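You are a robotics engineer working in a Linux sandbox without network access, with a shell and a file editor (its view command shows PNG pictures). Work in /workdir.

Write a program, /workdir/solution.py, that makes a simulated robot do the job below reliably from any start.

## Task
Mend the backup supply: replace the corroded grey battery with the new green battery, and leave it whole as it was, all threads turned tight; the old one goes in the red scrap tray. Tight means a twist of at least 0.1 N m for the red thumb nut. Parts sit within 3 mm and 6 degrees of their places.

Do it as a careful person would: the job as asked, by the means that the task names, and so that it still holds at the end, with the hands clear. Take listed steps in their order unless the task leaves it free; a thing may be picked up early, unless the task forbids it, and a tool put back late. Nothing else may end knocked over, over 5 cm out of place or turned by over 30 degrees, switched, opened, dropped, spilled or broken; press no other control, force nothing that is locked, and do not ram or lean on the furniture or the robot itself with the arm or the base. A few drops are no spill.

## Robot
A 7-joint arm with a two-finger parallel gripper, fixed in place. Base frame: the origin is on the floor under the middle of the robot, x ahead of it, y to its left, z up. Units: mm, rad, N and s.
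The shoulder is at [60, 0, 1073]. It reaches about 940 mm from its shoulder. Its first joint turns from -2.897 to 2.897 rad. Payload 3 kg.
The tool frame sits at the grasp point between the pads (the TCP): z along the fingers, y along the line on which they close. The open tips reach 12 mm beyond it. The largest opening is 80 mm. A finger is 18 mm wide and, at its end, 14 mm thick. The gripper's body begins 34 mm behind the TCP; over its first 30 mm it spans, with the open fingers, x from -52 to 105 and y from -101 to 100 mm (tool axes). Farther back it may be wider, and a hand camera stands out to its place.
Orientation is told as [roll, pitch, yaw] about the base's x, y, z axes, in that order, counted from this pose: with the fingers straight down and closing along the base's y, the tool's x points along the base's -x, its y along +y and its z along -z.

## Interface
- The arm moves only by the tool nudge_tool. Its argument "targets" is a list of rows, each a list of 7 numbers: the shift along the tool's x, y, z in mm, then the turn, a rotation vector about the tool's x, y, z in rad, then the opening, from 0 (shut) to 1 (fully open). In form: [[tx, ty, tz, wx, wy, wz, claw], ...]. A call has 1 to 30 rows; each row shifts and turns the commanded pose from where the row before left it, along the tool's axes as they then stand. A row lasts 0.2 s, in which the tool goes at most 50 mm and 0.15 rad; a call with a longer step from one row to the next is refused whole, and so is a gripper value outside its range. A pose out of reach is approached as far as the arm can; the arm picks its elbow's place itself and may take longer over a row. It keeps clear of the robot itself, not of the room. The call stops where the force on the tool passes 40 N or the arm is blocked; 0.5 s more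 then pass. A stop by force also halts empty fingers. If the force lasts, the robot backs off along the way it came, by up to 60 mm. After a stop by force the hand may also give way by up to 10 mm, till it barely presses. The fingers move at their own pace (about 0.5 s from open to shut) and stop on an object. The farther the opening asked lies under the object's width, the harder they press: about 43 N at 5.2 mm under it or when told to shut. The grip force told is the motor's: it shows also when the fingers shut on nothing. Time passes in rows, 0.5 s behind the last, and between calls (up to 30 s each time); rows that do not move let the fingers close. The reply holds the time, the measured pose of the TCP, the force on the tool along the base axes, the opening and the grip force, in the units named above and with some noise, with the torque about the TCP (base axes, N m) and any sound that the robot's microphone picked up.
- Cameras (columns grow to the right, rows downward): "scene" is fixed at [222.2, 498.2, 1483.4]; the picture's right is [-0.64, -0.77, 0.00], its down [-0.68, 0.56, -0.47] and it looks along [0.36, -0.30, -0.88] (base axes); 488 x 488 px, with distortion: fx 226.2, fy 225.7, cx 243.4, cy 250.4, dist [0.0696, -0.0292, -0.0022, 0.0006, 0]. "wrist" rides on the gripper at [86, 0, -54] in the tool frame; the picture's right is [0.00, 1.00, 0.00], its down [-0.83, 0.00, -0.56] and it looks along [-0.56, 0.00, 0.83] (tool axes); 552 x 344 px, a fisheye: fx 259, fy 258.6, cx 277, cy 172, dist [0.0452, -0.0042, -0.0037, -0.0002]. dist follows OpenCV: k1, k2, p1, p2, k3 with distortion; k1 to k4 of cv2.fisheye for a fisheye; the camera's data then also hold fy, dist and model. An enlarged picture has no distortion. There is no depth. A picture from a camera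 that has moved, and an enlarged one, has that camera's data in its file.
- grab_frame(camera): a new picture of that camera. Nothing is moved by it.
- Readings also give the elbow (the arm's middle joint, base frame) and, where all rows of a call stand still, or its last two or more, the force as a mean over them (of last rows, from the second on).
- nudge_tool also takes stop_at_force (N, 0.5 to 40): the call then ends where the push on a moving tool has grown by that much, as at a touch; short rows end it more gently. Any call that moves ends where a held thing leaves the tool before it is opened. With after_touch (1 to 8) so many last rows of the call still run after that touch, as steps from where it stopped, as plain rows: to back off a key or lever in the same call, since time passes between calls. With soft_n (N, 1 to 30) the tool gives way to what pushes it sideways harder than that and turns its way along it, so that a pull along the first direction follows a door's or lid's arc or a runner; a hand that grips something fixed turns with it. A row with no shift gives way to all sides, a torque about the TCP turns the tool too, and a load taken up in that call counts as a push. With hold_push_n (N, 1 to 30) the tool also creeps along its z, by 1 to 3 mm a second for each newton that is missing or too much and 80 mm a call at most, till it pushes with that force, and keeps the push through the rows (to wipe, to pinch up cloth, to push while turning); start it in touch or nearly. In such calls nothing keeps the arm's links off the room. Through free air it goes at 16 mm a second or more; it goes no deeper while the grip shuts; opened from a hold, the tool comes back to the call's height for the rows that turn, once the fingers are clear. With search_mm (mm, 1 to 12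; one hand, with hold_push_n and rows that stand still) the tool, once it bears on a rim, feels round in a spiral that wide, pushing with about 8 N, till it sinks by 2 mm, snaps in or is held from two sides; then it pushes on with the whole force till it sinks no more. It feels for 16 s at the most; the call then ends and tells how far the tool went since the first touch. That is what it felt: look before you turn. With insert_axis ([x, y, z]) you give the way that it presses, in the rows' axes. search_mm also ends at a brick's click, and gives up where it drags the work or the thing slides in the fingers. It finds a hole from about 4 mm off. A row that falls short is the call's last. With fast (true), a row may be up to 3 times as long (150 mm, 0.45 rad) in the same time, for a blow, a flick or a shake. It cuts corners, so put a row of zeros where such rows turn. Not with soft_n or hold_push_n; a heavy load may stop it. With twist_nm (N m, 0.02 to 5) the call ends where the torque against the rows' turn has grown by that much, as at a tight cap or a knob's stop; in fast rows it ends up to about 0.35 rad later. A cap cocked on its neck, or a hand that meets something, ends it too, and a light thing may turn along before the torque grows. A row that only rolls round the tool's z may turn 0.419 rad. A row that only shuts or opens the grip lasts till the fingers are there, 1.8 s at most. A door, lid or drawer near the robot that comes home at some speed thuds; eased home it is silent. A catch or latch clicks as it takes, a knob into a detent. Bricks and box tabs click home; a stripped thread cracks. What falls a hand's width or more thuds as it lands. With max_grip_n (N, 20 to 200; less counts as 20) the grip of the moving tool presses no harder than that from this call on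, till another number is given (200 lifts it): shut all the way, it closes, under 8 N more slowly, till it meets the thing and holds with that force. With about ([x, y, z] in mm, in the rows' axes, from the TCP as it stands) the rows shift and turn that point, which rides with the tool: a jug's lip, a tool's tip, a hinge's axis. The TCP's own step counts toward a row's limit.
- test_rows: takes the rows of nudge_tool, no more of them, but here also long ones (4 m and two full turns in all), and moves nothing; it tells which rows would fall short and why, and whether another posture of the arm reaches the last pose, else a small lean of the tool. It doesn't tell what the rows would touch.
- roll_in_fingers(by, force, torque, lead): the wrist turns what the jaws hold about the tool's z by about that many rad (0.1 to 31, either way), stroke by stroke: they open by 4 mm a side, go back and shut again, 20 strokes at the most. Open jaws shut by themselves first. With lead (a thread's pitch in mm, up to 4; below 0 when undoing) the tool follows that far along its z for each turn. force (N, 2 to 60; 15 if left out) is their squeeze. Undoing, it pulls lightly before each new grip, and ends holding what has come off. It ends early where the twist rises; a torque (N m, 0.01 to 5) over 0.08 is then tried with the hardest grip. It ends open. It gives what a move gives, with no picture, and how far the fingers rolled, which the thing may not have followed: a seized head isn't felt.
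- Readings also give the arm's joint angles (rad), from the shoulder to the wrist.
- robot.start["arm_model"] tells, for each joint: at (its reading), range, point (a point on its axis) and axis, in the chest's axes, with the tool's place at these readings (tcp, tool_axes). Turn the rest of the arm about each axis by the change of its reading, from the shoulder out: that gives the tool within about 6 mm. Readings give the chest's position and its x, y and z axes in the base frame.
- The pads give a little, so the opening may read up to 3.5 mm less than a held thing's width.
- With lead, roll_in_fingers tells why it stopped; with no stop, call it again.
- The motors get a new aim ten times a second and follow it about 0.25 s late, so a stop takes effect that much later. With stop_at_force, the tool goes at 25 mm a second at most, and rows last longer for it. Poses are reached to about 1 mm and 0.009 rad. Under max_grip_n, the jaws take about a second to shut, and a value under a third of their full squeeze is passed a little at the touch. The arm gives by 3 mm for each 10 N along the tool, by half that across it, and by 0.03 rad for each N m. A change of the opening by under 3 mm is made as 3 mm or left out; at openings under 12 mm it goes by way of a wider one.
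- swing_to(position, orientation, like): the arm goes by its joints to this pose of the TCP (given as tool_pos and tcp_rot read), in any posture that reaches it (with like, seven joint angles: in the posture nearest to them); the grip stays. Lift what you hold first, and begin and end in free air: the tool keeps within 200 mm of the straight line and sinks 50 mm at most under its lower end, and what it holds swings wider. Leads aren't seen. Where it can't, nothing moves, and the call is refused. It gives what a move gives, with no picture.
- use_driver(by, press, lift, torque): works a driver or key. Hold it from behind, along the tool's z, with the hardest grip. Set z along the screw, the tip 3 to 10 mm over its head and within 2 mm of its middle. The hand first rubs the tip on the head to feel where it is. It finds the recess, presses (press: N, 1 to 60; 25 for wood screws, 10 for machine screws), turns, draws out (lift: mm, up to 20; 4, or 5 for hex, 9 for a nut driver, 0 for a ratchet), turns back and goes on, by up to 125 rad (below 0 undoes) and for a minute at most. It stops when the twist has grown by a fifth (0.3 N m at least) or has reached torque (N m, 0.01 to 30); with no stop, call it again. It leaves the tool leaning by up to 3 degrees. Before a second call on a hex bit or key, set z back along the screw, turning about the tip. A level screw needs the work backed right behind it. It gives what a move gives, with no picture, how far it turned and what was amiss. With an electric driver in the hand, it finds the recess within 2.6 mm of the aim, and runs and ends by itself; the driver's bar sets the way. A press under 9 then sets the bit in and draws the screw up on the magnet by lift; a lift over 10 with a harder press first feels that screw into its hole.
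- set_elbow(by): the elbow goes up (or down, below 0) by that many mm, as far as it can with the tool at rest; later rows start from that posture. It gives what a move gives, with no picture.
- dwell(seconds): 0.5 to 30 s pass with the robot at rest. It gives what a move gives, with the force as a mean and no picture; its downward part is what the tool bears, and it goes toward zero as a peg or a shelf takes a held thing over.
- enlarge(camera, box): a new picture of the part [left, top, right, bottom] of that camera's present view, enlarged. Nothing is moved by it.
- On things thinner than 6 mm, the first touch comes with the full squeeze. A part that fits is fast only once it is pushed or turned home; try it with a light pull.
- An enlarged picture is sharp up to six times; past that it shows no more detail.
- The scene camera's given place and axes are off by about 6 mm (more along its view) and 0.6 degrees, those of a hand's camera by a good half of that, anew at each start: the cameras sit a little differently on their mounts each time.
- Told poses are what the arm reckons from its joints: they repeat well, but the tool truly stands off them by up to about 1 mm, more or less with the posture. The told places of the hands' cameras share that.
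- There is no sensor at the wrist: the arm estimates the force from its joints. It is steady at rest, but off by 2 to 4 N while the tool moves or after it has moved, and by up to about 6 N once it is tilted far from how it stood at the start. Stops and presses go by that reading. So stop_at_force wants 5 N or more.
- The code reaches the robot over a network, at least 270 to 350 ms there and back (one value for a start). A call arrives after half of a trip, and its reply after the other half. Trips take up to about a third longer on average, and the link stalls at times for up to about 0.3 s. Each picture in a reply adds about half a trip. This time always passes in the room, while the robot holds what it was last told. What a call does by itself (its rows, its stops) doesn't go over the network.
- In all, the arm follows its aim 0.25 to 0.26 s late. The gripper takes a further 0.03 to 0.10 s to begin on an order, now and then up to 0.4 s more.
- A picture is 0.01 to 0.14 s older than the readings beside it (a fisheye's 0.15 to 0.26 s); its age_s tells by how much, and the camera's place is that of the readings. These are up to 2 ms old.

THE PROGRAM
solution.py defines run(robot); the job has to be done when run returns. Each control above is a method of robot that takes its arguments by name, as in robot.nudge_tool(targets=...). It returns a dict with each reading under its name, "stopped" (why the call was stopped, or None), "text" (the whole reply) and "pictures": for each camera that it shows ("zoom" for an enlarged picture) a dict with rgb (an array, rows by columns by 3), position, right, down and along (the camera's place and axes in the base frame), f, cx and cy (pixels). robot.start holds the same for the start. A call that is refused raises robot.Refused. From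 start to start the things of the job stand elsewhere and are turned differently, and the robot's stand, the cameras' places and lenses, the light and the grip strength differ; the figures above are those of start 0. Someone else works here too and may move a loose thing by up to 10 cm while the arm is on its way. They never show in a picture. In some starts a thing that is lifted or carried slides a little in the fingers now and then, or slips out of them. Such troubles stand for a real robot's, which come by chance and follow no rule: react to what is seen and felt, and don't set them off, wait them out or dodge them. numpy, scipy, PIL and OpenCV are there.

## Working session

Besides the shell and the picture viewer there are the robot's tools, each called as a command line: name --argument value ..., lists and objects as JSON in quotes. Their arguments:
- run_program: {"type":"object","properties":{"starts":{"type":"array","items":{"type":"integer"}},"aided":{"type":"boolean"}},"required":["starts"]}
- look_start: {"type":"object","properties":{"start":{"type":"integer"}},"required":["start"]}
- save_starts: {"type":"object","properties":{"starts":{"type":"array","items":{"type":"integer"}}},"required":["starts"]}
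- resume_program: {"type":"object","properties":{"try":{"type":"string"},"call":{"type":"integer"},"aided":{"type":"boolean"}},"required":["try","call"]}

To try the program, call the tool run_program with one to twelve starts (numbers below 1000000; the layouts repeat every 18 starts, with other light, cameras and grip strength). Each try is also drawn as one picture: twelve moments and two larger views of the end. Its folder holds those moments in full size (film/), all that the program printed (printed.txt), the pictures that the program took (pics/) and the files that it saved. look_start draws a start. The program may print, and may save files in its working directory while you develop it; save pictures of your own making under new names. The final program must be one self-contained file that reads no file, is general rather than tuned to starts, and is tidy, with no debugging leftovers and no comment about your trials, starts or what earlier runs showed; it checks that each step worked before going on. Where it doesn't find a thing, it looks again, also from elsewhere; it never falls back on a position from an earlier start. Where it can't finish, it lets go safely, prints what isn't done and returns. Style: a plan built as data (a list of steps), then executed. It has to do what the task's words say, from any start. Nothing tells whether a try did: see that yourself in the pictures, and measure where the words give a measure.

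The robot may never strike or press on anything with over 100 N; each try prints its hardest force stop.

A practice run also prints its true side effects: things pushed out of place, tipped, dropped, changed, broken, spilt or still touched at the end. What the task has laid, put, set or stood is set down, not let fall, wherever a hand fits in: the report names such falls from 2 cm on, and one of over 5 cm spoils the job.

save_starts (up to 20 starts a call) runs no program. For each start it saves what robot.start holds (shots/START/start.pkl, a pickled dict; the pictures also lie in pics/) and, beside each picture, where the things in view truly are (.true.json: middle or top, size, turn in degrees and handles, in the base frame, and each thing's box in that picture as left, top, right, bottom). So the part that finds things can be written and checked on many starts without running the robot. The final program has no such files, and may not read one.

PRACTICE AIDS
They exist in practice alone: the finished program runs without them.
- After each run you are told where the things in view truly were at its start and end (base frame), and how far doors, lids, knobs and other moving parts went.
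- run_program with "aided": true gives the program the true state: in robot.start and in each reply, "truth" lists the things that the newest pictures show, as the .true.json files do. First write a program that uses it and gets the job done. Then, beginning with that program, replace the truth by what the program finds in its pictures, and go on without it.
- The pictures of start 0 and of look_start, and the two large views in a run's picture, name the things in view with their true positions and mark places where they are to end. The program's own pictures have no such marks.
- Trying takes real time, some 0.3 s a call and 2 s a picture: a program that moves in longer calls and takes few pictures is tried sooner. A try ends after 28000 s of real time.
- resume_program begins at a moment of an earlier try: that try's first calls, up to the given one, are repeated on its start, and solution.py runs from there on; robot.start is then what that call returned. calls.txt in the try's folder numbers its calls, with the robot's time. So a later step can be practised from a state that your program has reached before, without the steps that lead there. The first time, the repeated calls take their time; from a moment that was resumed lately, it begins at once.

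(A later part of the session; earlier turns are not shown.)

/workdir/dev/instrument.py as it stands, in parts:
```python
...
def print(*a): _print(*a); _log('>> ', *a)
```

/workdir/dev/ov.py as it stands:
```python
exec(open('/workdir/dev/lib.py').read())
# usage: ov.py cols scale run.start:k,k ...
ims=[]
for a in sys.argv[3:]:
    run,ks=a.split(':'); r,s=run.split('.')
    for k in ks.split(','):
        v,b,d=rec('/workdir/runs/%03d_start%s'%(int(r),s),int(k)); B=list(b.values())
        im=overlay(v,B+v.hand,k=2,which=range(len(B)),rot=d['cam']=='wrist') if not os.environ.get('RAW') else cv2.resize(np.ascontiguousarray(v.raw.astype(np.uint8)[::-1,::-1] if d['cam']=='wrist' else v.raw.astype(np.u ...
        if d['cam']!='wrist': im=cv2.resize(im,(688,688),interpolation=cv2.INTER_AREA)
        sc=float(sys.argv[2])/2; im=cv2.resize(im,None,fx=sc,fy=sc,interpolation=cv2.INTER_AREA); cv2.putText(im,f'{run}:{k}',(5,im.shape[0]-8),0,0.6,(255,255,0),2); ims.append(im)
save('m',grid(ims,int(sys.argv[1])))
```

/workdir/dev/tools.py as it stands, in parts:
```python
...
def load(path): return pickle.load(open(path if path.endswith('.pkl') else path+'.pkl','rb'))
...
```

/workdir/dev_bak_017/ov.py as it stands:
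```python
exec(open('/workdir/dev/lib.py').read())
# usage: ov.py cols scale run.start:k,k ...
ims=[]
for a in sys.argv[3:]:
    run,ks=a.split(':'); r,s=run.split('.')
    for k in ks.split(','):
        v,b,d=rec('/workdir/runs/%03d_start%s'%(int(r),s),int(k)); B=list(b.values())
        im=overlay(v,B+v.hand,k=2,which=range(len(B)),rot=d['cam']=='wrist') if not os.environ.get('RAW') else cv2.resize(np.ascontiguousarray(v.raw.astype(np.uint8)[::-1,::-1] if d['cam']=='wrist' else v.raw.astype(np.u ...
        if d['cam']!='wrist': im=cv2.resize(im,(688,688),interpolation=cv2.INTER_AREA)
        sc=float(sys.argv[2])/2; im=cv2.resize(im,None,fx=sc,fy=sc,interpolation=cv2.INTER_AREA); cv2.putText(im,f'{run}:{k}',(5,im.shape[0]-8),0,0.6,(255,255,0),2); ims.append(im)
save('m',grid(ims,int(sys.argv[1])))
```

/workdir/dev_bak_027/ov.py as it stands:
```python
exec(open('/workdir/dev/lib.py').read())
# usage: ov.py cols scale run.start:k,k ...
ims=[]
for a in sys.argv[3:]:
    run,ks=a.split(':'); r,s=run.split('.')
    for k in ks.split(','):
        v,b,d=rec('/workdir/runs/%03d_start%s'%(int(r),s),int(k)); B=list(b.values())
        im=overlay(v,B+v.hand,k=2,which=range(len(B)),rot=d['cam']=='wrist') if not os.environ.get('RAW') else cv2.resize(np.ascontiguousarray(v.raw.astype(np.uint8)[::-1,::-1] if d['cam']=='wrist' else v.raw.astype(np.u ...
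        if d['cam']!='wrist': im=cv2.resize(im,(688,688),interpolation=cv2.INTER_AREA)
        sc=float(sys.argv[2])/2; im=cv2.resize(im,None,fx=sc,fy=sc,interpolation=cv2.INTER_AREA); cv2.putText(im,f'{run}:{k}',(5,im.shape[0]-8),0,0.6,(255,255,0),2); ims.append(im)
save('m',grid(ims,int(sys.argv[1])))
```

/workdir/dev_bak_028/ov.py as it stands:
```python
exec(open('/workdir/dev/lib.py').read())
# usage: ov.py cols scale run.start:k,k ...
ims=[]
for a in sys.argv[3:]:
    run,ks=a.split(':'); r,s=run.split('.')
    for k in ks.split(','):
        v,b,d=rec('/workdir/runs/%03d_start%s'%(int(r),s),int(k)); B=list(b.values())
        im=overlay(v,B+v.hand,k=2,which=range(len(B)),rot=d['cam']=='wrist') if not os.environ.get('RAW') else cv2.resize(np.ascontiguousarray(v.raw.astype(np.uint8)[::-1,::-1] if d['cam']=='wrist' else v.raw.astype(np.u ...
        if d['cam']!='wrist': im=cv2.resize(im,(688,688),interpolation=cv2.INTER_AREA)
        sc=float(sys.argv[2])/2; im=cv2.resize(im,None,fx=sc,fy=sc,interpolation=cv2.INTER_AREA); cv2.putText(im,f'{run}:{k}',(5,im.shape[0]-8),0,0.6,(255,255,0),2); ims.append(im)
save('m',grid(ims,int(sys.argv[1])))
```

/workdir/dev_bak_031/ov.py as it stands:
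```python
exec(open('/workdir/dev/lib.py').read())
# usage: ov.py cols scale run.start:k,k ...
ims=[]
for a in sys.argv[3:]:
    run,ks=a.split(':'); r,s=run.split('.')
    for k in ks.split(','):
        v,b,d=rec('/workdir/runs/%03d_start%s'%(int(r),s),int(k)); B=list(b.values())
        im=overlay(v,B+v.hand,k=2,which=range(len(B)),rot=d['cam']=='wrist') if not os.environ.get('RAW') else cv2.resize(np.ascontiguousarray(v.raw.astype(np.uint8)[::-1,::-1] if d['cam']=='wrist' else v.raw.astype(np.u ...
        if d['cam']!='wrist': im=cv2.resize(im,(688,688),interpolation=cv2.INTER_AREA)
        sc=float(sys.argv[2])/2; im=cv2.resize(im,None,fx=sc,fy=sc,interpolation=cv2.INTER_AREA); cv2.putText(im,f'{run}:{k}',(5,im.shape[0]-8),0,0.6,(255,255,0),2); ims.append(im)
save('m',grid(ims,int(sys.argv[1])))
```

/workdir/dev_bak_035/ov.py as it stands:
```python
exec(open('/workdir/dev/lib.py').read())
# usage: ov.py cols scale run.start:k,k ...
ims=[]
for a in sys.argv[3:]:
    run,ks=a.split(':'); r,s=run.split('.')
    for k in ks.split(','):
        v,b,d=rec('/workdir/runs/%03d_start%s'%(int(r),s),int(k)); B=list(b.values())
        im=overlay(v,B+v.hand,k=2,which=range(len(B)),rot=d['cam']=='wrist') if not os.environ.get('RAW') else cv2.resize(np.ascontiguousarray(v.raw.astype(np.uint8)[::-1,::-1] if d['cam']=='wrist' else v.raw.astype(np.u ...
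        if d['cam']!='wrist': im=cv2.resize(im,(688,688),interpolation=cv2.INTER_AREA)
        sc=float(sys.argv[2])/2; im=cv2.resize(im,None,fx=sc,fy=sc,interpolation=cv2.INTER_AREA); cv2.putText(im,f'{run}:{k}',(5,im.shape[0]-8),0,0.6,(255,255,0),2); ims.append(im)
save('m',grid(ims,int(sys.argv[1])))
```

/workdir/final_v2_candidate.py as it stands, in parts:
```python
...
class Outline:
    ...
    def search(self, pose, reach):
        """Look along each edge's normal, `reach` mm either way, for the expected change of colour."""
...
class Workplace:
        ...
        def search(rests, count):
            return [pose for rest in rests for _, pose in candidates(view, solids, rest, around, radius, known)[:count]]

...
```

run_program --starts '[82,83,84,85,86,87,88,89]' --aided true

```text
start 82: the program ran to its end; ended at 1567 s after 519 calls; force stops 0; side effects: none; picture: runs/037_start82/film.png
truly, at the start (base frame, mm): small backup supply middle [628.0, 329.0, 791.0], turned -37.0 degrees; new green battery middle [526.0, 552.0, 766.0], turned 100.0 degrees; battery cover middle [604.0, 347.0, 820.0], turned -37.0 degrees; red thumb nut middle [649.0, 312.0, 842.0], turned -37.0 degrees; red scrap tray top [856.0, 247.0, 744.0], turned 135.0 degrees
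truly, at the end (base frame, mm): small backup supply middle [627.0, 329.0, 791.0], turned -38.0 degrees; battery cover middle [603.0, 347.0, 820.0], turned -38.0 degrees; red thumb nut middle [648.0, 312.0, 842.0], turned -18.0 degrees; corroded grey battery middle [857.0, 248.0, 770.0], turned 15.0 degrees; red scrap tray top [856.0, 247.0, 744.0], turned 135.0 degrees; red scrap tray middle [856.0, 247.0, 752.0], turned -45.0 degrees; leaflet middle [891.0, 549.0, 873.0], turned -49.0 degrees
Tried to undo the thumb nut and set it aside, but the part has slipped out of the fingers.
Tried to lift off the cover, but the part has slipped out of the fingers.
Tried to pull out the link, but the part has slipped out of the fingers.
Tried to put the old battery in the scrap tray, but the part has slipped out of the fingers.
Tried to put the new battery in, but the new battery cannot be lined up with its seat.
Tried to put the new battery in, but the new battery cannot be lined up with its seat.
Tried to put the new battery in, but the part has slipped out of the fingers.
Tried to plug the link in, but the part has slipped out of the fingers.
Tried to put the cover on, but the part has slipped out of the fingers.
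Tried to turn the thumb nut on tight, but the part has slipped out of the fingers.
Done: the new battery is in, the supply is closed, and the old battery is in the scrap tray.

start 83: the program ran to its end; ended at 793 s after 223 calls; force stops 0; side effects: none; picture: runs/037_start83/film.png
truly, at the start (base frame, mm): small backup supply middle [458.0, 455.0, 791.0], turned -75.0 degrees; new green battery middle [464.0, 687.0, 766.0], turned 122.0 degrees; battery cover middle [450.0, 484.0, 820.0], turned -75.0 degrees; red thumb nut middle [465.0, 429.0, 842.0], turned -75.0 degrees; red scrap tray top [785.0, 318.0, 744.0], turned 135.0 degrees
truly, at the end (base frame, mm): small backup supply middle [458.0, 455.0, 791.0], turned -75.0 degrees; new green battery middle [464.0, 687.0, 766.0], turned 122.0 degrees; battery cover middle [220.0, 561.0, 772.0], turned -90.0 degrees; yellow battery link middle [702.0, 480.0, 760.0], turned -112.0 degrees; corroded grey battery middle [517.0, 157.0, 788.0], turned 150.0 degrees; red scrap tray middle [785.0, 318.0, 752.0], turned -45.0 degrees
Tried to undo the thumb nut and set it aside, but the part has slipped out of the fingers.
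Tried to lift off the cover, but the part has slipped out of the fingers.
Tried to put the old battery in the scrap tray, but the part has slipped out of the fingers.
Tried to put the old battery in the scrap tray, but the old battery does not come down on the bench.
Tried to put the old battery in the scrap tray, but the old battery does not come down on the bench.
Tried to put the old battery in the scrap tray, but the old battery does not come down on the bench.
Tried to put the old battery in the scrap tray, but the old battery does not come down on the bench.
Tried to put the old battery in the scrap tray, but the part has slipped out of the fingers.
Not done: put the old battery in the scrap tray; put the new battery in; plug the link in; put the cover on; turn the thumb nut on tight; make sure of the old battery in the tray; take the hand clear.

start 84: the program ran to its end; ended at 1686 s after 514 calls; force stops 1, the hardest at 40 N; side effects: none; picture: runs/037_start84/film.png
truly, at the start (base frame, mm): small backup supply middle [523.0, 295.0, 791.0], turned -42.0 degrees; new green battery middle [533.0, 557.0, 766.0], turned 86.0 degrees; battery cover middle [500.0, 315.0, 820.0], turned -42.0 degrees; red thumb nut middle [543.0, 277.0, 842.0], turned -42.0 degrees; red scrap tray top [785.0, 318.0, 744.0], turned 135.0 degrees
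truly, at the end (base frame, mm): small backup supply middle [522.0, 295.0, 791.0], turned -42.0 degrees; battery cover middle [500.0, 315.0, 820.0], turned -42.0 degrees; red thumb nut middle [542.0, 277.0, 842.0], turned -111.0 degrees; corroded grey battery middle [785.0, 318.0, 770.0], turned 15.0 degrees; red scrap tray top [785.0, 318.0, 744.0], turned 135.0 degrees; red scrap tray middle [785.0, 318.0, 752.0], turned -45.0 degrees
Tried to undo the thumb nut and set it aside, but the part has slipped out of the fingers.
Tried to lift off the cover, but the part has slipped out of the fingers.
Tried to pull out the link, but the part has slipped out of the fingers.
Tried to put the new battery in, but the part has slipped out of the fingers.
Tried to put the new battery in, but the part has slipped out of the fingers.
Tried to plug the link in, but the part has slipped out of the fingers.
Tried to plug the link in, but the part has slipped out of the fingers.
Tried to put the cover on, but the part has slipped out of the fingers.
Tried to put the cover on, but the part has slipped out of the fingers.
Tried to turn the thumb nut on tight, but the part has slipped out of the fingers.
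Tried to turn the thumb nut on tight, but the part has slipped out of the fingers.
Done: the new battery is in, the supply is closed, and the old battery is in the scrap tray.

start 85: the program ran to its end; ended at 1728 s after 556 calls; force stops 0; side effects: wups cover on the floor; picture: runs/037_start85/film.png
truly, at the start (base frame, mm): small backup supply middle [514.0, 21.0, 791.0], turned -139.0 degrees; new green battery middle [712.0, 186.0, 766.0], turned -105.0 degrees; battery cover middle [537.0, 41.0, 820.0], turned -139.0 degrees; red thumb nut middle [494.0, 4.0, 842.0], turned -139.0 degrees; red scrap tray top [585.0, -242.0, 744.0], turned -93.0 degrees; red scrap tray middle [585.0, -242.0, 752.0], turned 87.0 degrees
truly, at the end (base frame, mm): small backup supply middle [514.0, 22.0, 791.0], turned -139.0 degrees; new green battery middle [545.0, 48.0, 786.0], turned -139.0 degrees; yellow battery link middle [568.0, 69.0, 809.0], turned -139.0 degrees; corroded grey battery middle [586.0, -243.0, 770.0], turned 162.0 degrees; red scrap tray top [585.0, -242.0, 744.0], turned -93.0 degrees; red key switch middle [580.0, 390.0, 752.0], turned -90.0 degrees; yellow key switch middle [580.0, 435.0, 752.0], turned -90.0 degrees; grey skip keycap middle [645.0, 390.0, 745.0], turned -90.0 degrees; white back keycap middle [645.0, 435.0, 745.0], turned -90.0 degrees; blue key switch middle [580.0, 345.0, 752.0], turned -90.0 degrees; brown key switch middle [580.0, 480.0, 752.0], turned -90.0 degrees; green play keycap middle [645.0, 345.0, 745.0], turned -90.0 degrees; orange pause keycap middle [645.0, 480.0, 745.0], turned -90.0 degrees; plain silver knob middle [705.0, 435.0, 748.0], turned -90.0 degrees; gold thumb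 nut middle [705.0, 390.0, 747.0], turned -90.0 degrees; plain silver knob middle [705.0, 345.0, 748.0], turned -90.0 degrees
Tried to undo the thumb nut and set it aside, but the part has slipped out of the fingers.
Tried to lift off the cover, but the part has slipped out of the fingers.
Tried to pull out the link, but the part has slipped out of the fingers.
Tried to put the old battery in the scrap tray, but the part has slipped out of the fingers.
Tried to put the new battery in, but the part has slipped out of the fingers.
Tried to plug the link in, but the part has slipped out of the fingers.
Tried to put the cover on, but the part has slipped out of the fingers.
Tried to put the cover on, but the arm cannot get there.
Tried to put the cover on, but the arm cannot get there.
Tried to put the cover on, but the arm cannot get there.
Tried to put the cover on, but the arm cannot get there.
Tried to put the cover on, but the arm cannot get there.
Not done: put the cover on; turn the thumb nut on tight; make sure of the old battery in the tray; take the hand clear.

start 86: the program ran to its end; ended at 3667 s after 725 calls; force stops 0; side effects: none; picture: runs/037_start86/film.png
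truly, at the start (base frame, mm): small backup supply middle [510.0, -106.0, 791.0], turned -133.0 degrees; new green battery middle [661.0, 143.0, 766.0], turned 106.0 degrees; battery cover middle [530.0, -84.0, 820.0], turned -133.0 degrees; red thumb nut middle [491.0, -125.0, 842.0], turned -133.0 degrees; red scrap tray top [680.0, -380.0, 744.0], turned 90.0 degrees; blue key switch middle [580.0, 345.0, 752.0], turned -90.0 degrees; green play keycap middle [645.0, 345.0, 745.0], turned -90.0 degrees; plain silver knob middle [705.0, 345.0, 748.0], turned -90.0 degrees; red key switch middle [580.0, 390.0, 752.0], turned -90.0 degrees
truly, at the end (base frame, mm): small backup supply middle [510.0, -106.0, 791.0], turned -133.0 degrees; new green battery middle [537.0, -77.0, 786.0], turned -133.0 degrees; battery cover middle [516.0, -376.0, 773.0], turned -155.0 degrees; red thumb nut middle [577.0, -500.0, 749.0], turned 172.0 degrees; corroded grey battery middle [680.0, -381.0, 770.0], turned -165.0 degrees; red scrap tray top [680.0, -380.0, 744.0], turned 90.0 degrees; red scrap tray middle [680.0, -380.0, 752.0], turned -90.0 degrees; leaflet middle [898.0, -219.0, 873.0], turned -83.0 degrees
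Tried to undo the thumb nut and set it aside, but the part has slipped out of the fingers.
Tried to undo the thumb nut and set it aside, but the nut is not found.
Tried to undo the thumb nut and set it aside, but the nut is not found.
Tried to undo the thumb nut and set it aside, but the nut is not found.
Tried to undo the thumb nut and set it aside, but the nut is not found.
Tried to lift off the cover, but the part has slipped out of the fingers.
Tried to pull out the link, but the part has slipped out of the fingers.
Tried to put the new battery in, but the part has slipped out of the fingers.
Tried to plug the link in, but the part has slipped out of the fingers.
Tried to put the cover on, but the part has slipped out of the fingers.
Tried to put the cover on, but the fingers do not get round the cover.
Tried to put the cover on, but the fingers missed the cover.
Tried to put the cover on, but the fingers missed the cover.
Tried to put the cover on, but the fingers missed the cover.
Tried to put the cover on, but the fingers missed the cover.
Not done: put the cover on; turn the thumb nut on tight; make sure of the old battery in the tray; take the hand clear.

start 87: the program ran to its end; ended at 1153 s after 364 calls; force stops 0; side effects: none; picture: runs/037_start87/film.png
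truly, at the start (base frame, mm): small backup supply middle [378.0, -550.0, 791.0], turned -135.0 degrees; new green battery middle [537.0, -339.0, 766.0], turned 16.0 degrees; battery cover middle [399.0, -529.0, 820.0], turned -135.0 degrees; red thumb nut middle [359.0, -569.0, 842.0], turned -135.0 degrees; red scrap tray top [247.0, -714.0, 744.0], turned 45.0 degrees
truly, at the end (base frame, mm): small backup supply middle [378.0, -550.0, 791.0], turned -136.0 degrees; battery cover middle [399.0, -529.0, 820.0], turned -136.0 degrees; red thumb nut middle [358.0, -569.0, 842.0], turned -154.0 degrees; corroded grey battery middle [247.0, -715.0, 770.0], turned 165.0 degrees; red scrap tray top [247.0, -714.0, 744.0], turned 45.0 degrees; red scrap tray middle [247.0, -714.0, 752.0], turned -135.0 degrees; leaflet middle [653.0, -623.0, 873.0], turned -153.0 degrees
Tried to undo the thumb nut and set it aside, but the part has slipped out of the fingers.
Tried to lift off the cover, but the part has slipped out of the fingers.
Tried to pull out the link, but the part has slipped out of the fingers.
Tried to plug the link in, but the part has slipped out of the fingers.
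Tried to put the cover on, but the part has slipped out of the fingers.
Tried to turn the thumb nut on tight, but the part has slipped out of the fingers.
Done: the new battery is in, the supply is closed, and the old battery is in the scrap tray.

start 88: the program ran to its end; ended at 2989 s after 793 calls; force stops 0; side effects: none; picture: runs/037_start88/film.png
truly, at the start (base frame, mm): small backup supply middle [616.0, 493.0, 791.0], turned -23.0 degrees; new green battery middle [505.0, 661.0, 766.0], turned 30.0 degrees; battery cover middle [589.0, 505.0, 820.0], turned -23.0 degrees; red thumb nut middle [641.0, 482.0, 842.0], turned -23.0 degrees; red scrap tray top [820.0, 354.0, 744.0], turned 135.0 degrees
truly, at the end (base frame, mm): small backup supply middle [616.0, 493.0, 791.0], turned -23.0 degrees; red thumb nut middle [154.0, 757.0, 749.0], turned -44.0 degrees
Tried to undo the thumb nut and set it aside, but the part has slipped out of the fingers.
Tried to undo the thumb nut and set it aside, but the fingers cannot get at the nut.
Tried to lift off the cover, but the part has slipped out of the fingers.
Tried to undo the thumb nut and set it aside, but the part has slipped out of the fingers.
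Tried to undo the thumb nut and set it aside, but the fingers cannot get at the nut.
Tried to put the old battery in the scrap tray, but the part has slipped out of the fingers.
Tried to put the old battery in the scrap tray, but the fingers cannot get at the old battery.
Tried to put the new battery in, but the part has slipped out of the fingers.
Tried to plug the link in, but the part has slipped out of the fingers.
Tried to plug the link in, but the part has slipped out of the fingers.
Tried to plug the link in, but the part has slipped out of the fingers.
Tried to put the cover on, but the part has slipped out of the fingers.
Tried to turn the thumb nut on tight, but the nut is not found.
Tried to turn the thumb nut on tight, but the nut is not found.
Tried to turn the thumb nut on tight, but the nut is not found.
Tried to turn the thumb nut on tight, but the nut is not found.
Tried to turn the thumb nut on tight, but the nut is not found.
Tried to turn the thumb nut on tight, but the nut is not found.
Not done: turn the thumb nut on tight; make sure of the old battery in the tray; take the hand clear.

start 89: the program ran to its end; ended at 1118 s after 371 calls; force stops 0; side effects: none; picture: runs/037_start89/film.png
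truly, at the start (base frame, mm): small backup supply middle [503.0, 34.0, 791.0], turned -81.0 degrees; new green battery middle [703.0, 202.0, 766.0], turned 161.0 degrees; battery cover middle [498.0, 64.0, 820.0], turned -81.0 degrees; red thumb nut middle [507.0, 8.0, 842.0], turned -81.0 degrees; red scrap tray top [625.0, -213.0, 744.0], turned 127.0 degrees; red scrap tray middle [625.0, -213.0, 752.0], turned -53.0 degrees
truly, at the end (base frame, mm): small backup supply middle [502.0, 34.0, 791.0], turned -81.0 degrees; battery cover middle [498.0, 64.0, 820.0], turned -81.0 degrees; red thumb nut middle [506.0, 7.0, 842.0], turned -35.0 degrees; corroded grey battery middle [625.0, -214.0, 770.0], turned -158.0 degrees; red scrap tray top [625.0, -213.0, 744.0], turned 127.0 degrees; red scrap tray middle [625.0, -213.0, 752.0], turned -53.0 degrees; blue key switch middle [580.0, 395.0, 752.0], turned -90.0 degrees
Tried to lift off the cover, but the part has slipped out of the fingers.
Tried to pull out the link, but the part has slipped out of the fingers.
Tried to put the old battery in the scrap tray, but the part has slipped out of the fingers.
Tried to put the new battery in, but the part has slipped out of the fingers.
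Tried to plug the link in, but the part has slipped out of the fingers.
Tried to plug the link in, but the part has slipped out of the fingers.
Tried to plug the link in, but the part has slipped out of the fingers.
Tried to turn the thumb nut on tight, but the part has slipped out of the fingers.
Done: the new battery is in, the supply is closed, and the old battery is in the scrap tray.
```

```bash
cd /workdir && cat dev/ev.py | head -30; for s in 83; do grep -n "DROP\|^>>\|^==" runs/037_start$s/log.txt | cut -c1-190; done
```

```text
"""ev.py RUN START [from_call to_call] [a]: key events only; 'a' also lists the moves"""
import sys,re,glob
run,st=sys.argv[1:3]; lo,hi=(int(sys.argv[3]),int(sys.argv[4])) if len(sys.argv)>4 else (0,9999); al='a' in sys.argv[5:]
L=open(glob.glob(f'/workdir/runs/{int(run):03d}_start{st}')[0]+'/log.txt').read().splitlines(); n=0; best=None; pic=''
def flush():
    global best
    if best: print('  ',pic,best[1][:135]); best=None
for l in L:
    m=re.match(r'\s+#(\d+) ',l)
    if m: n=int(m[1])
    if not lo<=n<=hi: continue
    s=l.strip()
    if s.startswith('match'):
        q=float(re.search(r' q (\S+)',s)[1]); s=re.sub(r' sups \S+| moved \S+| \(\S+s\)|match |reach ','',s)
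        if best is None or q>best[0]: best=(q,s)
        continue
    if s.startswith('spot'): 
        flush(); print('   ',s[:90]); continue
    flush()
    if 'picture' in s[:16]: pic='#%d p%s'%(n,s.split()[2]); continue
    if m:
        s=re.sub(r"\{'mean force.*| M\[[^]]*\]| j357 \[[^]]*\]|'| t\d+\.\d|, .sum.: \[[^]]*\]",'',s).replace(',','').replace('stop_at_force','saf')
        if al or re.search('stopped|reach|heard|TOUCH|hold_push',s): print('  ',s[:170])
    elif s and not s.startswith('!!'): print(('' if s[0] in '=>' else '    ')+(pic+' ' if s.startswith('held') else '')+s[:160])
flush()
1:== find the supply (call 0, t 0)
28:== find the new battery (call 17, t 31.4)
37:== find the scrap tray (call 21, t 41.8)
50:== undo the thumb nut and set it aside (call 23, t 47.7)
70:>>  DROP nut at [582.0 463.3 872.1|0.0 -0.1 21.6] in supply [23.8 122.8 132.0|0.1 -0.1 97.0]
76:>>  Tried to undo the thumb nut and set it aside, but the part has slipped out of the fingers.
88:== undo the thumb nut and set it aside (call 46, t 265.1)
89:== lift off the cover (call 46, t 265.1)
102:>>  DROP cover at [449.9 484.5 867.1|-0.1 -0.0 -75.3] in supply [-30.1 0.6 127.0|-0.1 -0.0 -0.0]
107:>>  Tried to lift off the cover, but the part has slipped out of the fingers.
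119:== lift off the cover (call 60, t 290.1)
150:== pull out the link (call 83, t 331.8)
181:== put the old battery in the scrap tray (call 106, t 373.0)
197:>>  DROP old battery at [589.0 419.3 876.4|-0.4 5.0 -36.5] in supply [68.4 119.0 136.2|-0.4 5.0 38.8]
202:>>  Tried to put the old battery in the scrap tray, but the part has slipped out of the fingers.
238:== put the old battery in the scrap tray (call 123, t 409.1)
291:>>  Tried to put the old battery in the scrap tray, but the old battery does not come down on the bench.
321:>>  Tried to put the old battery in the scrap tray, but the old battery does not come down on the bench.
324:== put the old battery in the scrap tray (call 171, t 589.6)
354:>>  Tried to put the old battery in the scrap tray, but the old battery does not come down on the bench.
384:>>  Tried to put the old battery in the scrap tray, but the old battery does not come down on the bench.
387:== put the old battery in the scrap tray (call 205, t 726.7)
416:>>  Tried to put the old battery in the scrap tray, but the part has slipped out of the fingers.
420:>>  Not done: put the old battery in the scrap tray; put the new battery in; plug the link in; put the cover on; turn the thumb nut on tight; make sure of the old battery in the tray; ta
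```

```bash
cd /workdir && python3 dev/ev.py 37 83 117 160 | cut -c1-170; python3 dev/ev.py 37 83 215 230 a | cut -c1-170
```

```text
>>  DROP old battery at [589.0 419.3 876.4|-0.4 5.0 -36.5] in supply [68.4 119.0 136.2|-0.4 5.0 38.8]
>>  Tried to put the old battery in the scrap tray, but the part has slipped out of the fingers.
   #123 p24 old battery 5.265001143118304 q 0.81 [571.7 460.9 761.4|-90.0 -0.0 -63.7] err 0.3 -0.4 0.5 yaw -0.7 tilt 90
    spot old battery True [571.7 460.9 761.4|-90.0 -0.0 -63.7] (7.4s)
== put the old battery in the scrap tray (call 123, t 409.1)
    grasp old battery [4.3 -13.3 26.0|-90.0 0.0 -162.0] w52 posture [623.09   0.46   0.72  -0.92] (1.0s)
   #127 p25 old battery 4.0 q 0.81 [571.3 461.3 761.3|-90.0 -0.0 -63.7] err -0.2 -0.0 0.3 yaw -0.7 tilt 90
   #129 p26 old battery 4.0 q 0.74 [570.9 462.8 761.0|-90.0 0.0 -63.8] err -0.5 1.4 0.0 yaw -0.8 tilt 90
    parking old battery [497.2 173.1 788.5|150.0 -90.0 0.0] room 113 (7.3s)
    #139 p27 held old battery seen True sups 36/63/63/64 tool in part [4.0 -12.2 26.0|-90.1 0.1 -161.8] err 0.2 0.1 -2.0 yaw 101.0 tilt 90
   #140 nudge {saf: 8.0 n: 25 o: 0} -> [525.2 170.8 819.2] [-0.005 1.257 1.037] F[1.7 1.9 1.3] w52.0 TOUCH
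    landed 26.67 over
    parking old battery [497.2 173.1 788.5|150.0 -90.0 0.0] room 113 (7.9s)
    #143 p28 held old battery seen False sups 16/22/20/21/10/13 tool in part [4.0 -12.2 26.0|-90.1 0.1 -161.8] err 1.6 3.8 26.5 yaw -0.8 tilt 90
   #144 nudge {saf: 8.0 n: 25 o: 0} -> [526.2 170.9 818.6] [-0.004 1.257 1.045] F[2.6 1.3 -5.2] w52.0 TOUCH
    landed 26.07 over
    parking old battery [497.2 173.1 788.5|150.0 -90.0 0.0] room 113 (7.9s)
    #147 p29 held old battery seen False sups 15/21/19/38/0/16 tool in part [4.0 -12.2 26.0|-90.1 0.1 -161.8] err 1.8 3.2 26.9 yaw -87.0 tilt 90
   #148 nudge {saf: 8.0 n: 25 o: 0} -> [525.6 171.6 818.5] [-0.005 1.255 1.046] F[1.2 0.6 -3.4] w52.0 TOUCH
    landed 25.97 over
    parking old battery [497.2 173.1 788.5|150.0 -90.0 0.0] room 113 (7.8s)
    #151 p30 held old battery seen False sups 2/22/22/24/22/14 tool in part [4.0 -12.2 26.0|-90.1 0.1 -161.8] err 2.8 4.0 25.5 yaw -148.4 tilt 90
   #152 nudge {saf: 8.0 n: 25 o: 0} -> [526.2 172.1 818.6] [-0.005 1.257 1.045] F[1.4 0.2 -4.5] w51.9 TOUCH
    landed 26.07 over
>>  Tried to put the old battery in the scrap tray, but the old battery does not come down on the bench.
    parking old battery [497.2 173.1 788.5|150.0 -90.0 0.0] room 113 (7.6s)
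    #156 p31 held old battery seen False sups 2/22/23/31/8/13 tool in part [4.0 -12.2 26.0|-90.1 0.1 -161.8] err 2.8 3.7 25.9 yaw 11.5 tilt 90
   #157 nudge {saf: 8.0 n: 25 o: 0} -> [525.9 170.2 818.3] [-0.005 1.26 1.044] F[1.8 0.1 -2.2] w51.9 TOUCH
    landed 25.77 over
    parking old battery [497.2 173.1 788.5|150.0 -90.0 0.0] room 113 (7.4s)
    #160 p32 held old battery seen False sups 0/22/25/25/9/9 tool in part [4.0 -12.2 26.0|-90.1 0.1 -161.8] err 3.1 4.5 25.8 yaw -120.4 tilt 90
    #215 p45 held old battery seen False sups 0/26/26/25/8/13 tool in part [4.0 -12.2 26.0|-90.1 0.1 -161.8] err 2.7 4.3 26.0 yaw 9.0 tilt 90
   #216 nudge {saf: 8.0 n: 25 o: 0} -> [525.4 169.5 818.2] [0.003 1.253 1.052] F[2.0 1.3 -3.2] w51.9 TOUCH
    landed 25.67 over
    parking old battery [497.2 173.1 788.5|150.0 -90.0 0.0] room 113 (6.9s)
   #217 nudge {n: 8 o: 0} -> [525.3 169.4 924.3] [0.002 1.252 1.052] F[1.9 1.4 -6.9] w51.9
   #218 nudge {n: 1 o: 0} -> [525.4 171.2 924.0] [0.002 1.252 1.052] F[1.7 1.3 -6.8] w51.9
    #219 p46 held old battery seen False sups 0/22/25/27/12/17 tool in part [4.0 -12.2 26.0|-90.1 0.1 -161.8] err 2.6 3.6 25.0 yaw -6.4 tilt 90
   #220 nudge {saf: 8.0 n: 25 o: 0} -> [525.5 170.3 849.0] [0.0 1.257 1.049] F[2.2 1.0 0.8] w0.0 stopped in row 17: the held thing left the tool; the commanded pose is no
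>>  Tried to put the old battery in the scrap tray, but the part has slipped out of the fingers.
   #221 nudge {n: 1 o: 0} -> [525.5 170.4 849.0] [0.0 1.255 1.049] F[2.3 1.0 0.2] w0.0  
   #222 nudge {n: 4 o: 0} -> [547.4 207.5 862.4] [0.0 1.255 1.049] F[1.8 -0.2 0.6] w0.0
   #223 nudge {n: 4 o: 0} -> [547.2 207.4 909.2] [-0.002 1.255 1.047] F[1.4 2.7 -0.1] w0.0
>>  Not done: put the old battery in the scrap tray; put the new battery in; plug the link in; put the cover on; turn the thumb nut on tight; make sure of the o
```

```bash
cd /workdir && python3 dev/ov.py 2 1 37.83:27,28 >/dev/null; for s in 86 88; do grep -n "DROP\|^>>" runs/037_start$s/log.txt | cut -c1-170; done
```

```text
61:>>  DROP nut at [536.3 -137.4 872.1|0.4 0.3 110.5] in supply [3.8 41.3 131.7|0.3 0.3 -115.9]
66:>>  Tried to undo the thumb nut and set it aside, but the part has slipped out of the fingers.
1205:>>  Tried to undo the thumb nut and set it aside, but the nut is not found.
2340:>>  Tried to undo the thumb nut and set it aside, but the nut is not found.
3488:>>  Tried to undo the thumb nut and set it aside, but the nut is not found.
4626:>>  Tried to undo the thumb nut and set it aside, but the nut is not found.
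5336:>>  DROP cover at [420.0 -380.0 872.0|0.0 0.0 180.0] in supply [260.0 124.7 131.6|-0.0 0.0 -46.5]
5342:>>  Tried to lift off the cover, but the part has slipped out of the fingers.
5371:>>  DROP link at [695.1 -195.0 872.0|0.0 0.0 -149.4] in supply [-63.8 196.5 131.7|-0.0 0.1 -15.9]
5376:>>  Tried to pull out the link, but the part has slipped out of the fingers.
5437:>>  DROP new battery at [636.5 89.5 877.6|-2.1 5.7 133.2] in supply [-229.3 -42.1 137.4|-2.2 5.6 -93.2]
5442:>>  Tried to put the new battery in, but the part has slipped out of the fingers.
5514:>>  DROP link at [656.0 -169.0 872.0|-0.0 0.1 -137.7] in supply [-56.5 149.9 131.9|0.0 0.1 -4.0]
5519:>>  Tried to plug the link in, but the part has slipped out of the fingers.
5675:>>  DROP cover at [472.3 -207.3 872.2|-0.1 -0.0 -149.6] in supply [98.1 43.3 131.7|-0.1 0.0 -16.0]
5680:>>  Tried to put the cover on, but the part has slipped out of the fingers.
9906:>>  Tried to put the cover on, but the fingers do not get round the cover.
10517:>>  Tried to put the cover on, but the fingers missed the cover.
10624:>>  Tried to put the cover on, but the fingers missed the cover.
11060:>>  Tried to put the cover on, but the fingers missed the cover.
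11157:>>  Tried to put the cover on, but the fingers missed the cover.
11160:>>  Not done: put the cover on; turn the thumb nut on tight; make sure of the old battery in the tray; take the hand clear.
91:>>  Tried to undo the thumb nut and set it aside, but the part has slipped out of the fingers.
154:>>  Tried to undo the thumb nut and set it aside, but the fingers cannot get at the nut.
173:>>  DROP cover at [591.1 466.2 872.4|-0.0 0.1 -28.1] in supply [-14.2 -34.6 132.5|-0.0 0.1 -4.8]
178:>>  Tried to lift off the cover, but the part has slipped out of the fingers.
242:>>  DROP nut at [565.5 409.4 881.2|89.4 -0.4 16.1] in supply [-15.3 -96.9 141.3|89.4 -0.4 39.4]
247:>>  Tried to undo the thumb nut and set it aside, but the part has slipped out of the fingers.
416:>>  Tried to undo the thumb nut and set it aside, but the fingers cannot get at the nut.
494:>>  DROP old battery at [805.9 362.2 872.3|0.0 0.3 12.5] in supply [224.2 -45.4 132.2|0.1 0.3 35.8]
499:>>  Tried to put the old battery in the scrap tray, but the part has slipped out of the fingers.
606:>>  Tried to put the old battery in the scrap tray, but the fingers cannot get at the old battery.
1377:>>  DROP new battery at [507.5 660.5 804.7|-0.5 -0.0 29.7] in supply [-167.8 111.1 64.8|-0.5 -0.0 53.0]
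1382:>>  Tried to put the new battery in, but the part has slipped out of the fingers.
1436:>>  DROP link at [407.4 520.0 872.0|0.0 -0.1 -3.9] in supply [-204.4 -58.5 132.1|0.0 -0.2 19.6]
1441:>>  Tried to plug the link in, but the part has slipped out of the fingers.
1507:>>  Tried to plug the link in, but the part has slipped out of the fingers.
1571:>>  Tried to plug the link in, but the part has slipped out of the fingers.
1702:>>  DROP cover at [616.4 353.3 872.2|0.1 -0.1 -41.6] in supply [53.5 -128.5 132.3|0.1 -0.0 -18.3]
1707:>>  Tried to put the cover on, but the part has slipped out of the fingers.
2480:>>  Tried to turn the thumb nut on tight, but the nut is not found.
3150:>>  Tried to turn the thumb nut on tight, but the nut is not found.
3821:>>  Tried to turn the thumb nut on tight, but the nut is not found.
4491:>>  Tried to turn the thumb nut on tight, but the nut is not found.
5158:>>  Tried to turn the thumb nut on tight, but the nut is not found.
5827:>>  Tried to turn the thumb nut on tight, but the nut is not found.
5828:>>  Not done: turn the thumb nut on tight; make sure of the old battery in the tray; take the hand clear.
```

View /workdir/pics/m.png

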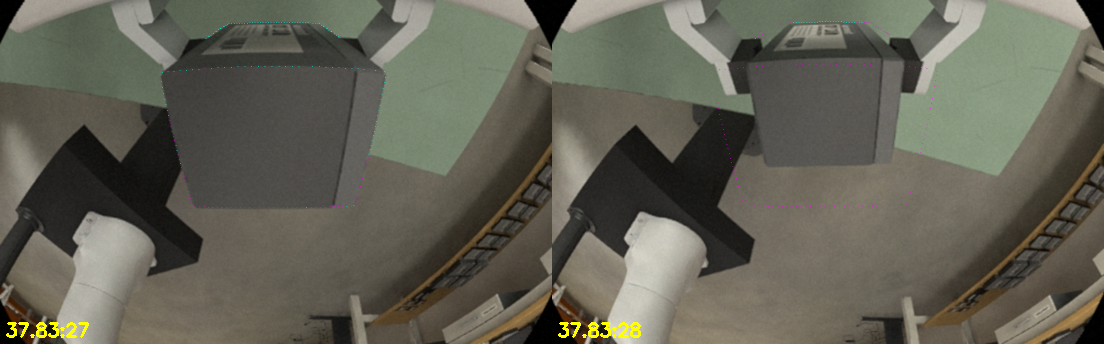

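```bash
cd /workdir && cat > dev/where.py <<'EOF'
"""where.py RUN START name from to: true place of a part in each picture, and the best match"""
exec(open('/workdir/dev/lib.py').read())
import glob,re
N={'nut':'red thumb nut','cover':'battery cover','link':'yellow battery link','old':'corroded grey battery','new':'new green battery'}
d='/workdir/runs/%03d_start%s'%(int(sys.argv[1]),sys.argv[2]); name=sys.argv[3]
best={}; pic=0
for l in open(d+'/log.txt'):
    m=re.search(r'picture (\d+) ',l)
    if m: pic=int(m[1])
    m=re.search(r'match %s.* q (\S+) sups \S* (\[.*\]) moved \S+ (.*) \('%name,l)
    if m and float(m[1])>best.get(pic,(0,))[0]: best[pic]=(float(m[1]),m[2],m[3])
for k in range(int(sys.argv[4]),int(sys.argv[5])+1):
    try: dd=load(d+'/v%03d'%k)
    except Exception: break
    t=[x for x in dd['truth'] or [] if x['name']==N[name]]
    print(k,'#%d'%dd['call'],dd['cam'],np.round(dd['tool'][:3,3]).astype(int).tolist(),'|',t and (np.round(t[0]['centre']).astype(int).tolist(),'tilt',t[0]['tilt'],t[0].get('box')),'|',*best.get(k,()))
EOF
python3 dev/where.py 37 86 nut 10 26 | cut -c1-190; grep -n "picture" runs/037_start86/log.txt | awk -F: '$1>4600 && $1<5340' | tr '\n' ' ' | cut -c1-900
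```

```text
10 #35 wrist [548, -140, 960] | ([528, -137, 842], 'tilt', 0, None) |
11 #37 wrist [588, -202, 960] | ([528, -137, 842], 'tilt', 0, None) |
12 #40 wrist [597, -104, 960] | ([528, -137, 842], 'tilt', 0, None) |
13 #43 wrist [643, -169, 960] | ([528, -137, 842], 'tilt', 0, None) |
14 #44 scene [643, -169, 960] | ([528, -137, 842], 'tilt', 0, None) |
15 #48 wrist [679, -305, 960] | ([528, -137, 842], 'tilt', 0, None) |
16 #52 wrist [639, -375, 960] | ([528, -137, 842], 'tilt', 0, None) |
17 #55 wrist [582, -172, 960] | ([528, -137, 842], 'tilt', 0, None) |
18 #57 wrist [601, 100, 961] | ([528, -137, 842], 'tilt', 0, None) |
19 #60 wrist [439, -403, 959] | ([528, -137, 842], 'tilt', 0, None) |
20 #64 wrist [487, 347, 958] | ([528, -137, 842], 'tilt', 0, None) |
21 #68 wrist [200, -534, 962] | ([528, -137, 842], 'tilt', 0, None) |
22 #69 scene [200, -534, 962] | ([528, -137, 842], 'tilt', 0, None) |
23 #72 wrist [708, -374, 959] | ([528, -137, 842], 'tilt', 0, None) |
24 #74 wrist [660, -447, 960] | ([528, -137, 842], 'tilt', 0, None) |
25 #76 wrist [620, -236, 960] | ([528, -137, 842], 'tilt', 0, None) |
26 #78 wrist [667, 62, 961] | ([528, -137, 842], 'tilt', 0, None) |
4629:  #270 picture 90 wrist 4711:  #272 picture 91 wrist 4794:  #275 picture 92 wrist 4877:  #278 picture 93 wrist 4958:  #279 picture 94 scene 4962:  #283 picture 95 wrist 5044:  #285 picture 96 wrist 5126:  #287 picture 97 wrist 5172:  #289 picture 98 wrist 5219:  #292 picture 99 wrist 5268:  #297 picture 100 wrist 5325:  #301 picture 101 wrist 5328:  #303 picture 102 wrist 
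```

```bash
cd /workdir && sed -n 66,150p runs/037_start86/log.txt | grep "match nut" | sed 's/moved [0-9.]*//' | sort -t' ' -k12 -r | awk '{print}' | cut -c7-170 | sort -k6 -r | head -8; sed -n 5268,5332p runs/037_start86/log.txt | grep -v "match nut.*q 0\.[0-4]" | cut -c1-170 | head -30; python3 dev/ov.py 2 1 37.86:10,12,100,101 >/dev/null
```

```text
match nut reach 12.0 q 0.00 sups 0/0 [570.7 -161.2 748.9|90.0 45.0 -135.0]  err 37.4 -18.9 -93.1 yaw -51.0 tilt 0 (0.0s)
match nut reach 12.0 q 0.00 sups 0/0 [570.7 -161.2 748.9|90.0 -45.0 -135.0]  err 37.4 -18.9 -93.1 yaw -51.0 tilt 0 (0.0s)
match nut reach 12.0 q 0.00 sups 0/0 [570.7 -161.2 748.9|-90.0 45.0 45.0]  err 37.4 -18.9 -93.1 yaw 129.0 tilt 0 (0.0s)
match nut reach 12.0 q 0.00 sups 0/0 [570.7 -161.2 748.9|-90.0 -45.0 45.0]  err 37.4 -18.9 -93.1 yaw 129.0 tilt 0 (0.0s)
match nut reach 12.0 q 0.00 sups 0/0 [570.2 -161.6 749.0|90.0 0.0 -140.0]  err 37.4 -18.9 -93.0 yaw -56.0 tilt 0 (0.0s)
match nut reach 12.0 q 0.00 sups 0/0 [570.2 -161.6 749.0|-90.0 0.0 40.0]  err 37.4 -18.9 -93.0 yaw 124.0 tilt 0 (0.0s)
match nut reach 12.0 q 0.00 sups 0/0 [570.2 -161.6 749.0|-50.0 -90.0 0.0]  err 37.4 -18.9 -93.0 yaw 34.0 tilt 0 (0.0s)
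match nut reach 12.0 q 0.00 sups 0/0 [570.2 -161.6 749.0|-130.0 90.0 0.0]  err 37.4 -18.9 -93.0 yaw -146.0 tilt 0 (0.0s)
  #297 picture 100 wrist
      match nut reach 12.0 q 0.57 sups 39/48/85 [574.8 385.7 755.6|136.6 1.1 119.6] moved 1.81 err 51.4 525.2 -91.9 yaw -156.4 tilt 0 (0.1s)
      match nut reach 12.0 q 0.58 sups 54/50/86 [575.2 385.7 756.1|-137.6 -2.1 -62.1] moved 1.99 err 51.8 524.9 -91.4 yaw 21.9 tilt 0 (0.1s)
      match nut reach 12.0 q 0.61 sups 52/43/89 [575.0 385.7 756.3|178.7 -41.8 30.7] moved 1.87 err 51.4 525.1 -91.3 yaw 114.7 tilt 0 (0.1s)
      match nut reach 12.0 q 0.61 sups 46/57/90 [575.1 385.7 755.8|-177.8 42.7 -150.1] moved 1.93 err 51.6 525.0 -91.7 yaw -66.1 tilt 0 (0.1s)
      match nut reach 4.0 q 0.63 sups 42/38/95 [577.9 387.4 751.6|178.2 -41.3 30.9] moved 0.91 err 54.2 526.8 -96.0 yaw 114.9 tilt 0 (0.1s)
      match nut reach 4.0 q 0.54 sups 52/50/84/80 [573.5 384.3 759.3|-179.7 -39.5 31.8] moved 1.58 err 49.6 523.9 -88.5 yaw 115.8 tilt 0 (0.1s)
      match nut reach 4.0 q 0.63 sups 44/50/84/90 [575.6 385.5 756.0|-178.9 -39.2 30.9] moved 5.47 err 51.6 525.1 -91.8 yaw 114.9 tilt 0 (0.1s)
      match nut reach 4.0 q 0.71 sups 57/50/100 [575.7 386.1 755.6|178.0 -40.2 31.3] moved 5.19 err 52.0 525.4 -92.2 yaw 115.3 tilt 0 (0.1s)
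      spot nut True [584.2 390.6 744.1|-2.0 -40.2 31.3] (7.7s)
== undo the thumb nut and set it aside (call 297, t 1731.2)
== lift off the cover (call 297, t 1731.2)
      grasp cover [-3.0 0.0 62.0|0.0 0.0 180.0] w16 posture [391.42   0.     0.46  -0.2 ] (0.1s)
  #298 t1740.6 set_e {'by': 150} -> [489.5, 345.8, 958.4] [-0.004, -0.002, 0.677] F[-1.9, -0.1, -0.6] M[-0.06, -0.42, 0.09] w0.0 j357 [0.41, -0.1, 0.07]  
  #299 t1745.2 nudge {'n': 19, 'sum': [256.84, -344.61, 38.51, -0.0, 0.0, -0.13], 'o': 0} -> [532.0, -82.6, 920.0] [0.002, 0.005, 0.81] F[-1.3, 0.5, -1.0] M[-0.12, 0.0, 0
  #300 t1746.4 nudge {'n': 1, 'sum': [-0.0, -0.0, 0.0, 0.0, -0.0, -0.0], 'o': 36} -> [532.1, -82.2, 920.0] [0.0, 0.005, 0.81] F[-1.0, 0.6, -0.9] M[-0.13, 0.02, 0.01] w36.
  #301 picture 101 wrist
      match supply reach 4.0 q 0.95 sups 95 [508.3 -105.8 740.2|0.0 -0.0 -133.5] moved 0.72 err -1.7 0.2 0.7 yaw -0.5 tilt 0 (0.1s)
  #302 t1749.6 nudge {'stop_at_force': 8.0, 'n': 9, 'sum': [0.38, 0.96, 41.8, 0.0, -0.0, -0.0], 'o': 36} -> [531.6, -81.6, 878.6] [0.005, -0.002, 0.81] F[-0.4, 1.9, 0.0] 
  #303 picture 102 wrist
      match supply reach 4.0 q 0.94 sups 94 [508.5 -105.6 740.3|-0.0 -0.0 -133.5] moved 0.31 err -1.5 0.4 0.8 yaw -0.5 tilt 0 (0.1s)
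  #304 t1752.9 nudge {'stop_at_force': 8.0, 'n': 10, 'sum': [0.31, 0.16, 28.3, 0.0, 0.0, -0.0], 'o': 36} -> [531.4, -81.7, 851.4] [-0.005, 0.003, 0.81] F[0.0, -0.4, 0.1] 
  #305 t1753.9 nudge {'n': 1, 'sum': [0.04, 0.1, 0.66, -0.0, -0.0, 0.0], 'o': 36} -> [531.5, -81.5, 850.2] [-0.005, 0.003, 0.81] F[-0.5, -0.4, -0.2] M[0.02, -0.13, -0.02]
  #306 t1755.1 nudge {'n': 1, 'sum': [0.0, 0.0, 0.0, -0.0, 0.0, -0.0], 'o': 0} -> [531.5, -81.5, 850.3] [-0.003, 0.002, 0.81] F[0.3, -0.9, 0.1] M[0.18, -0.2, 0.09] w15.6 
```

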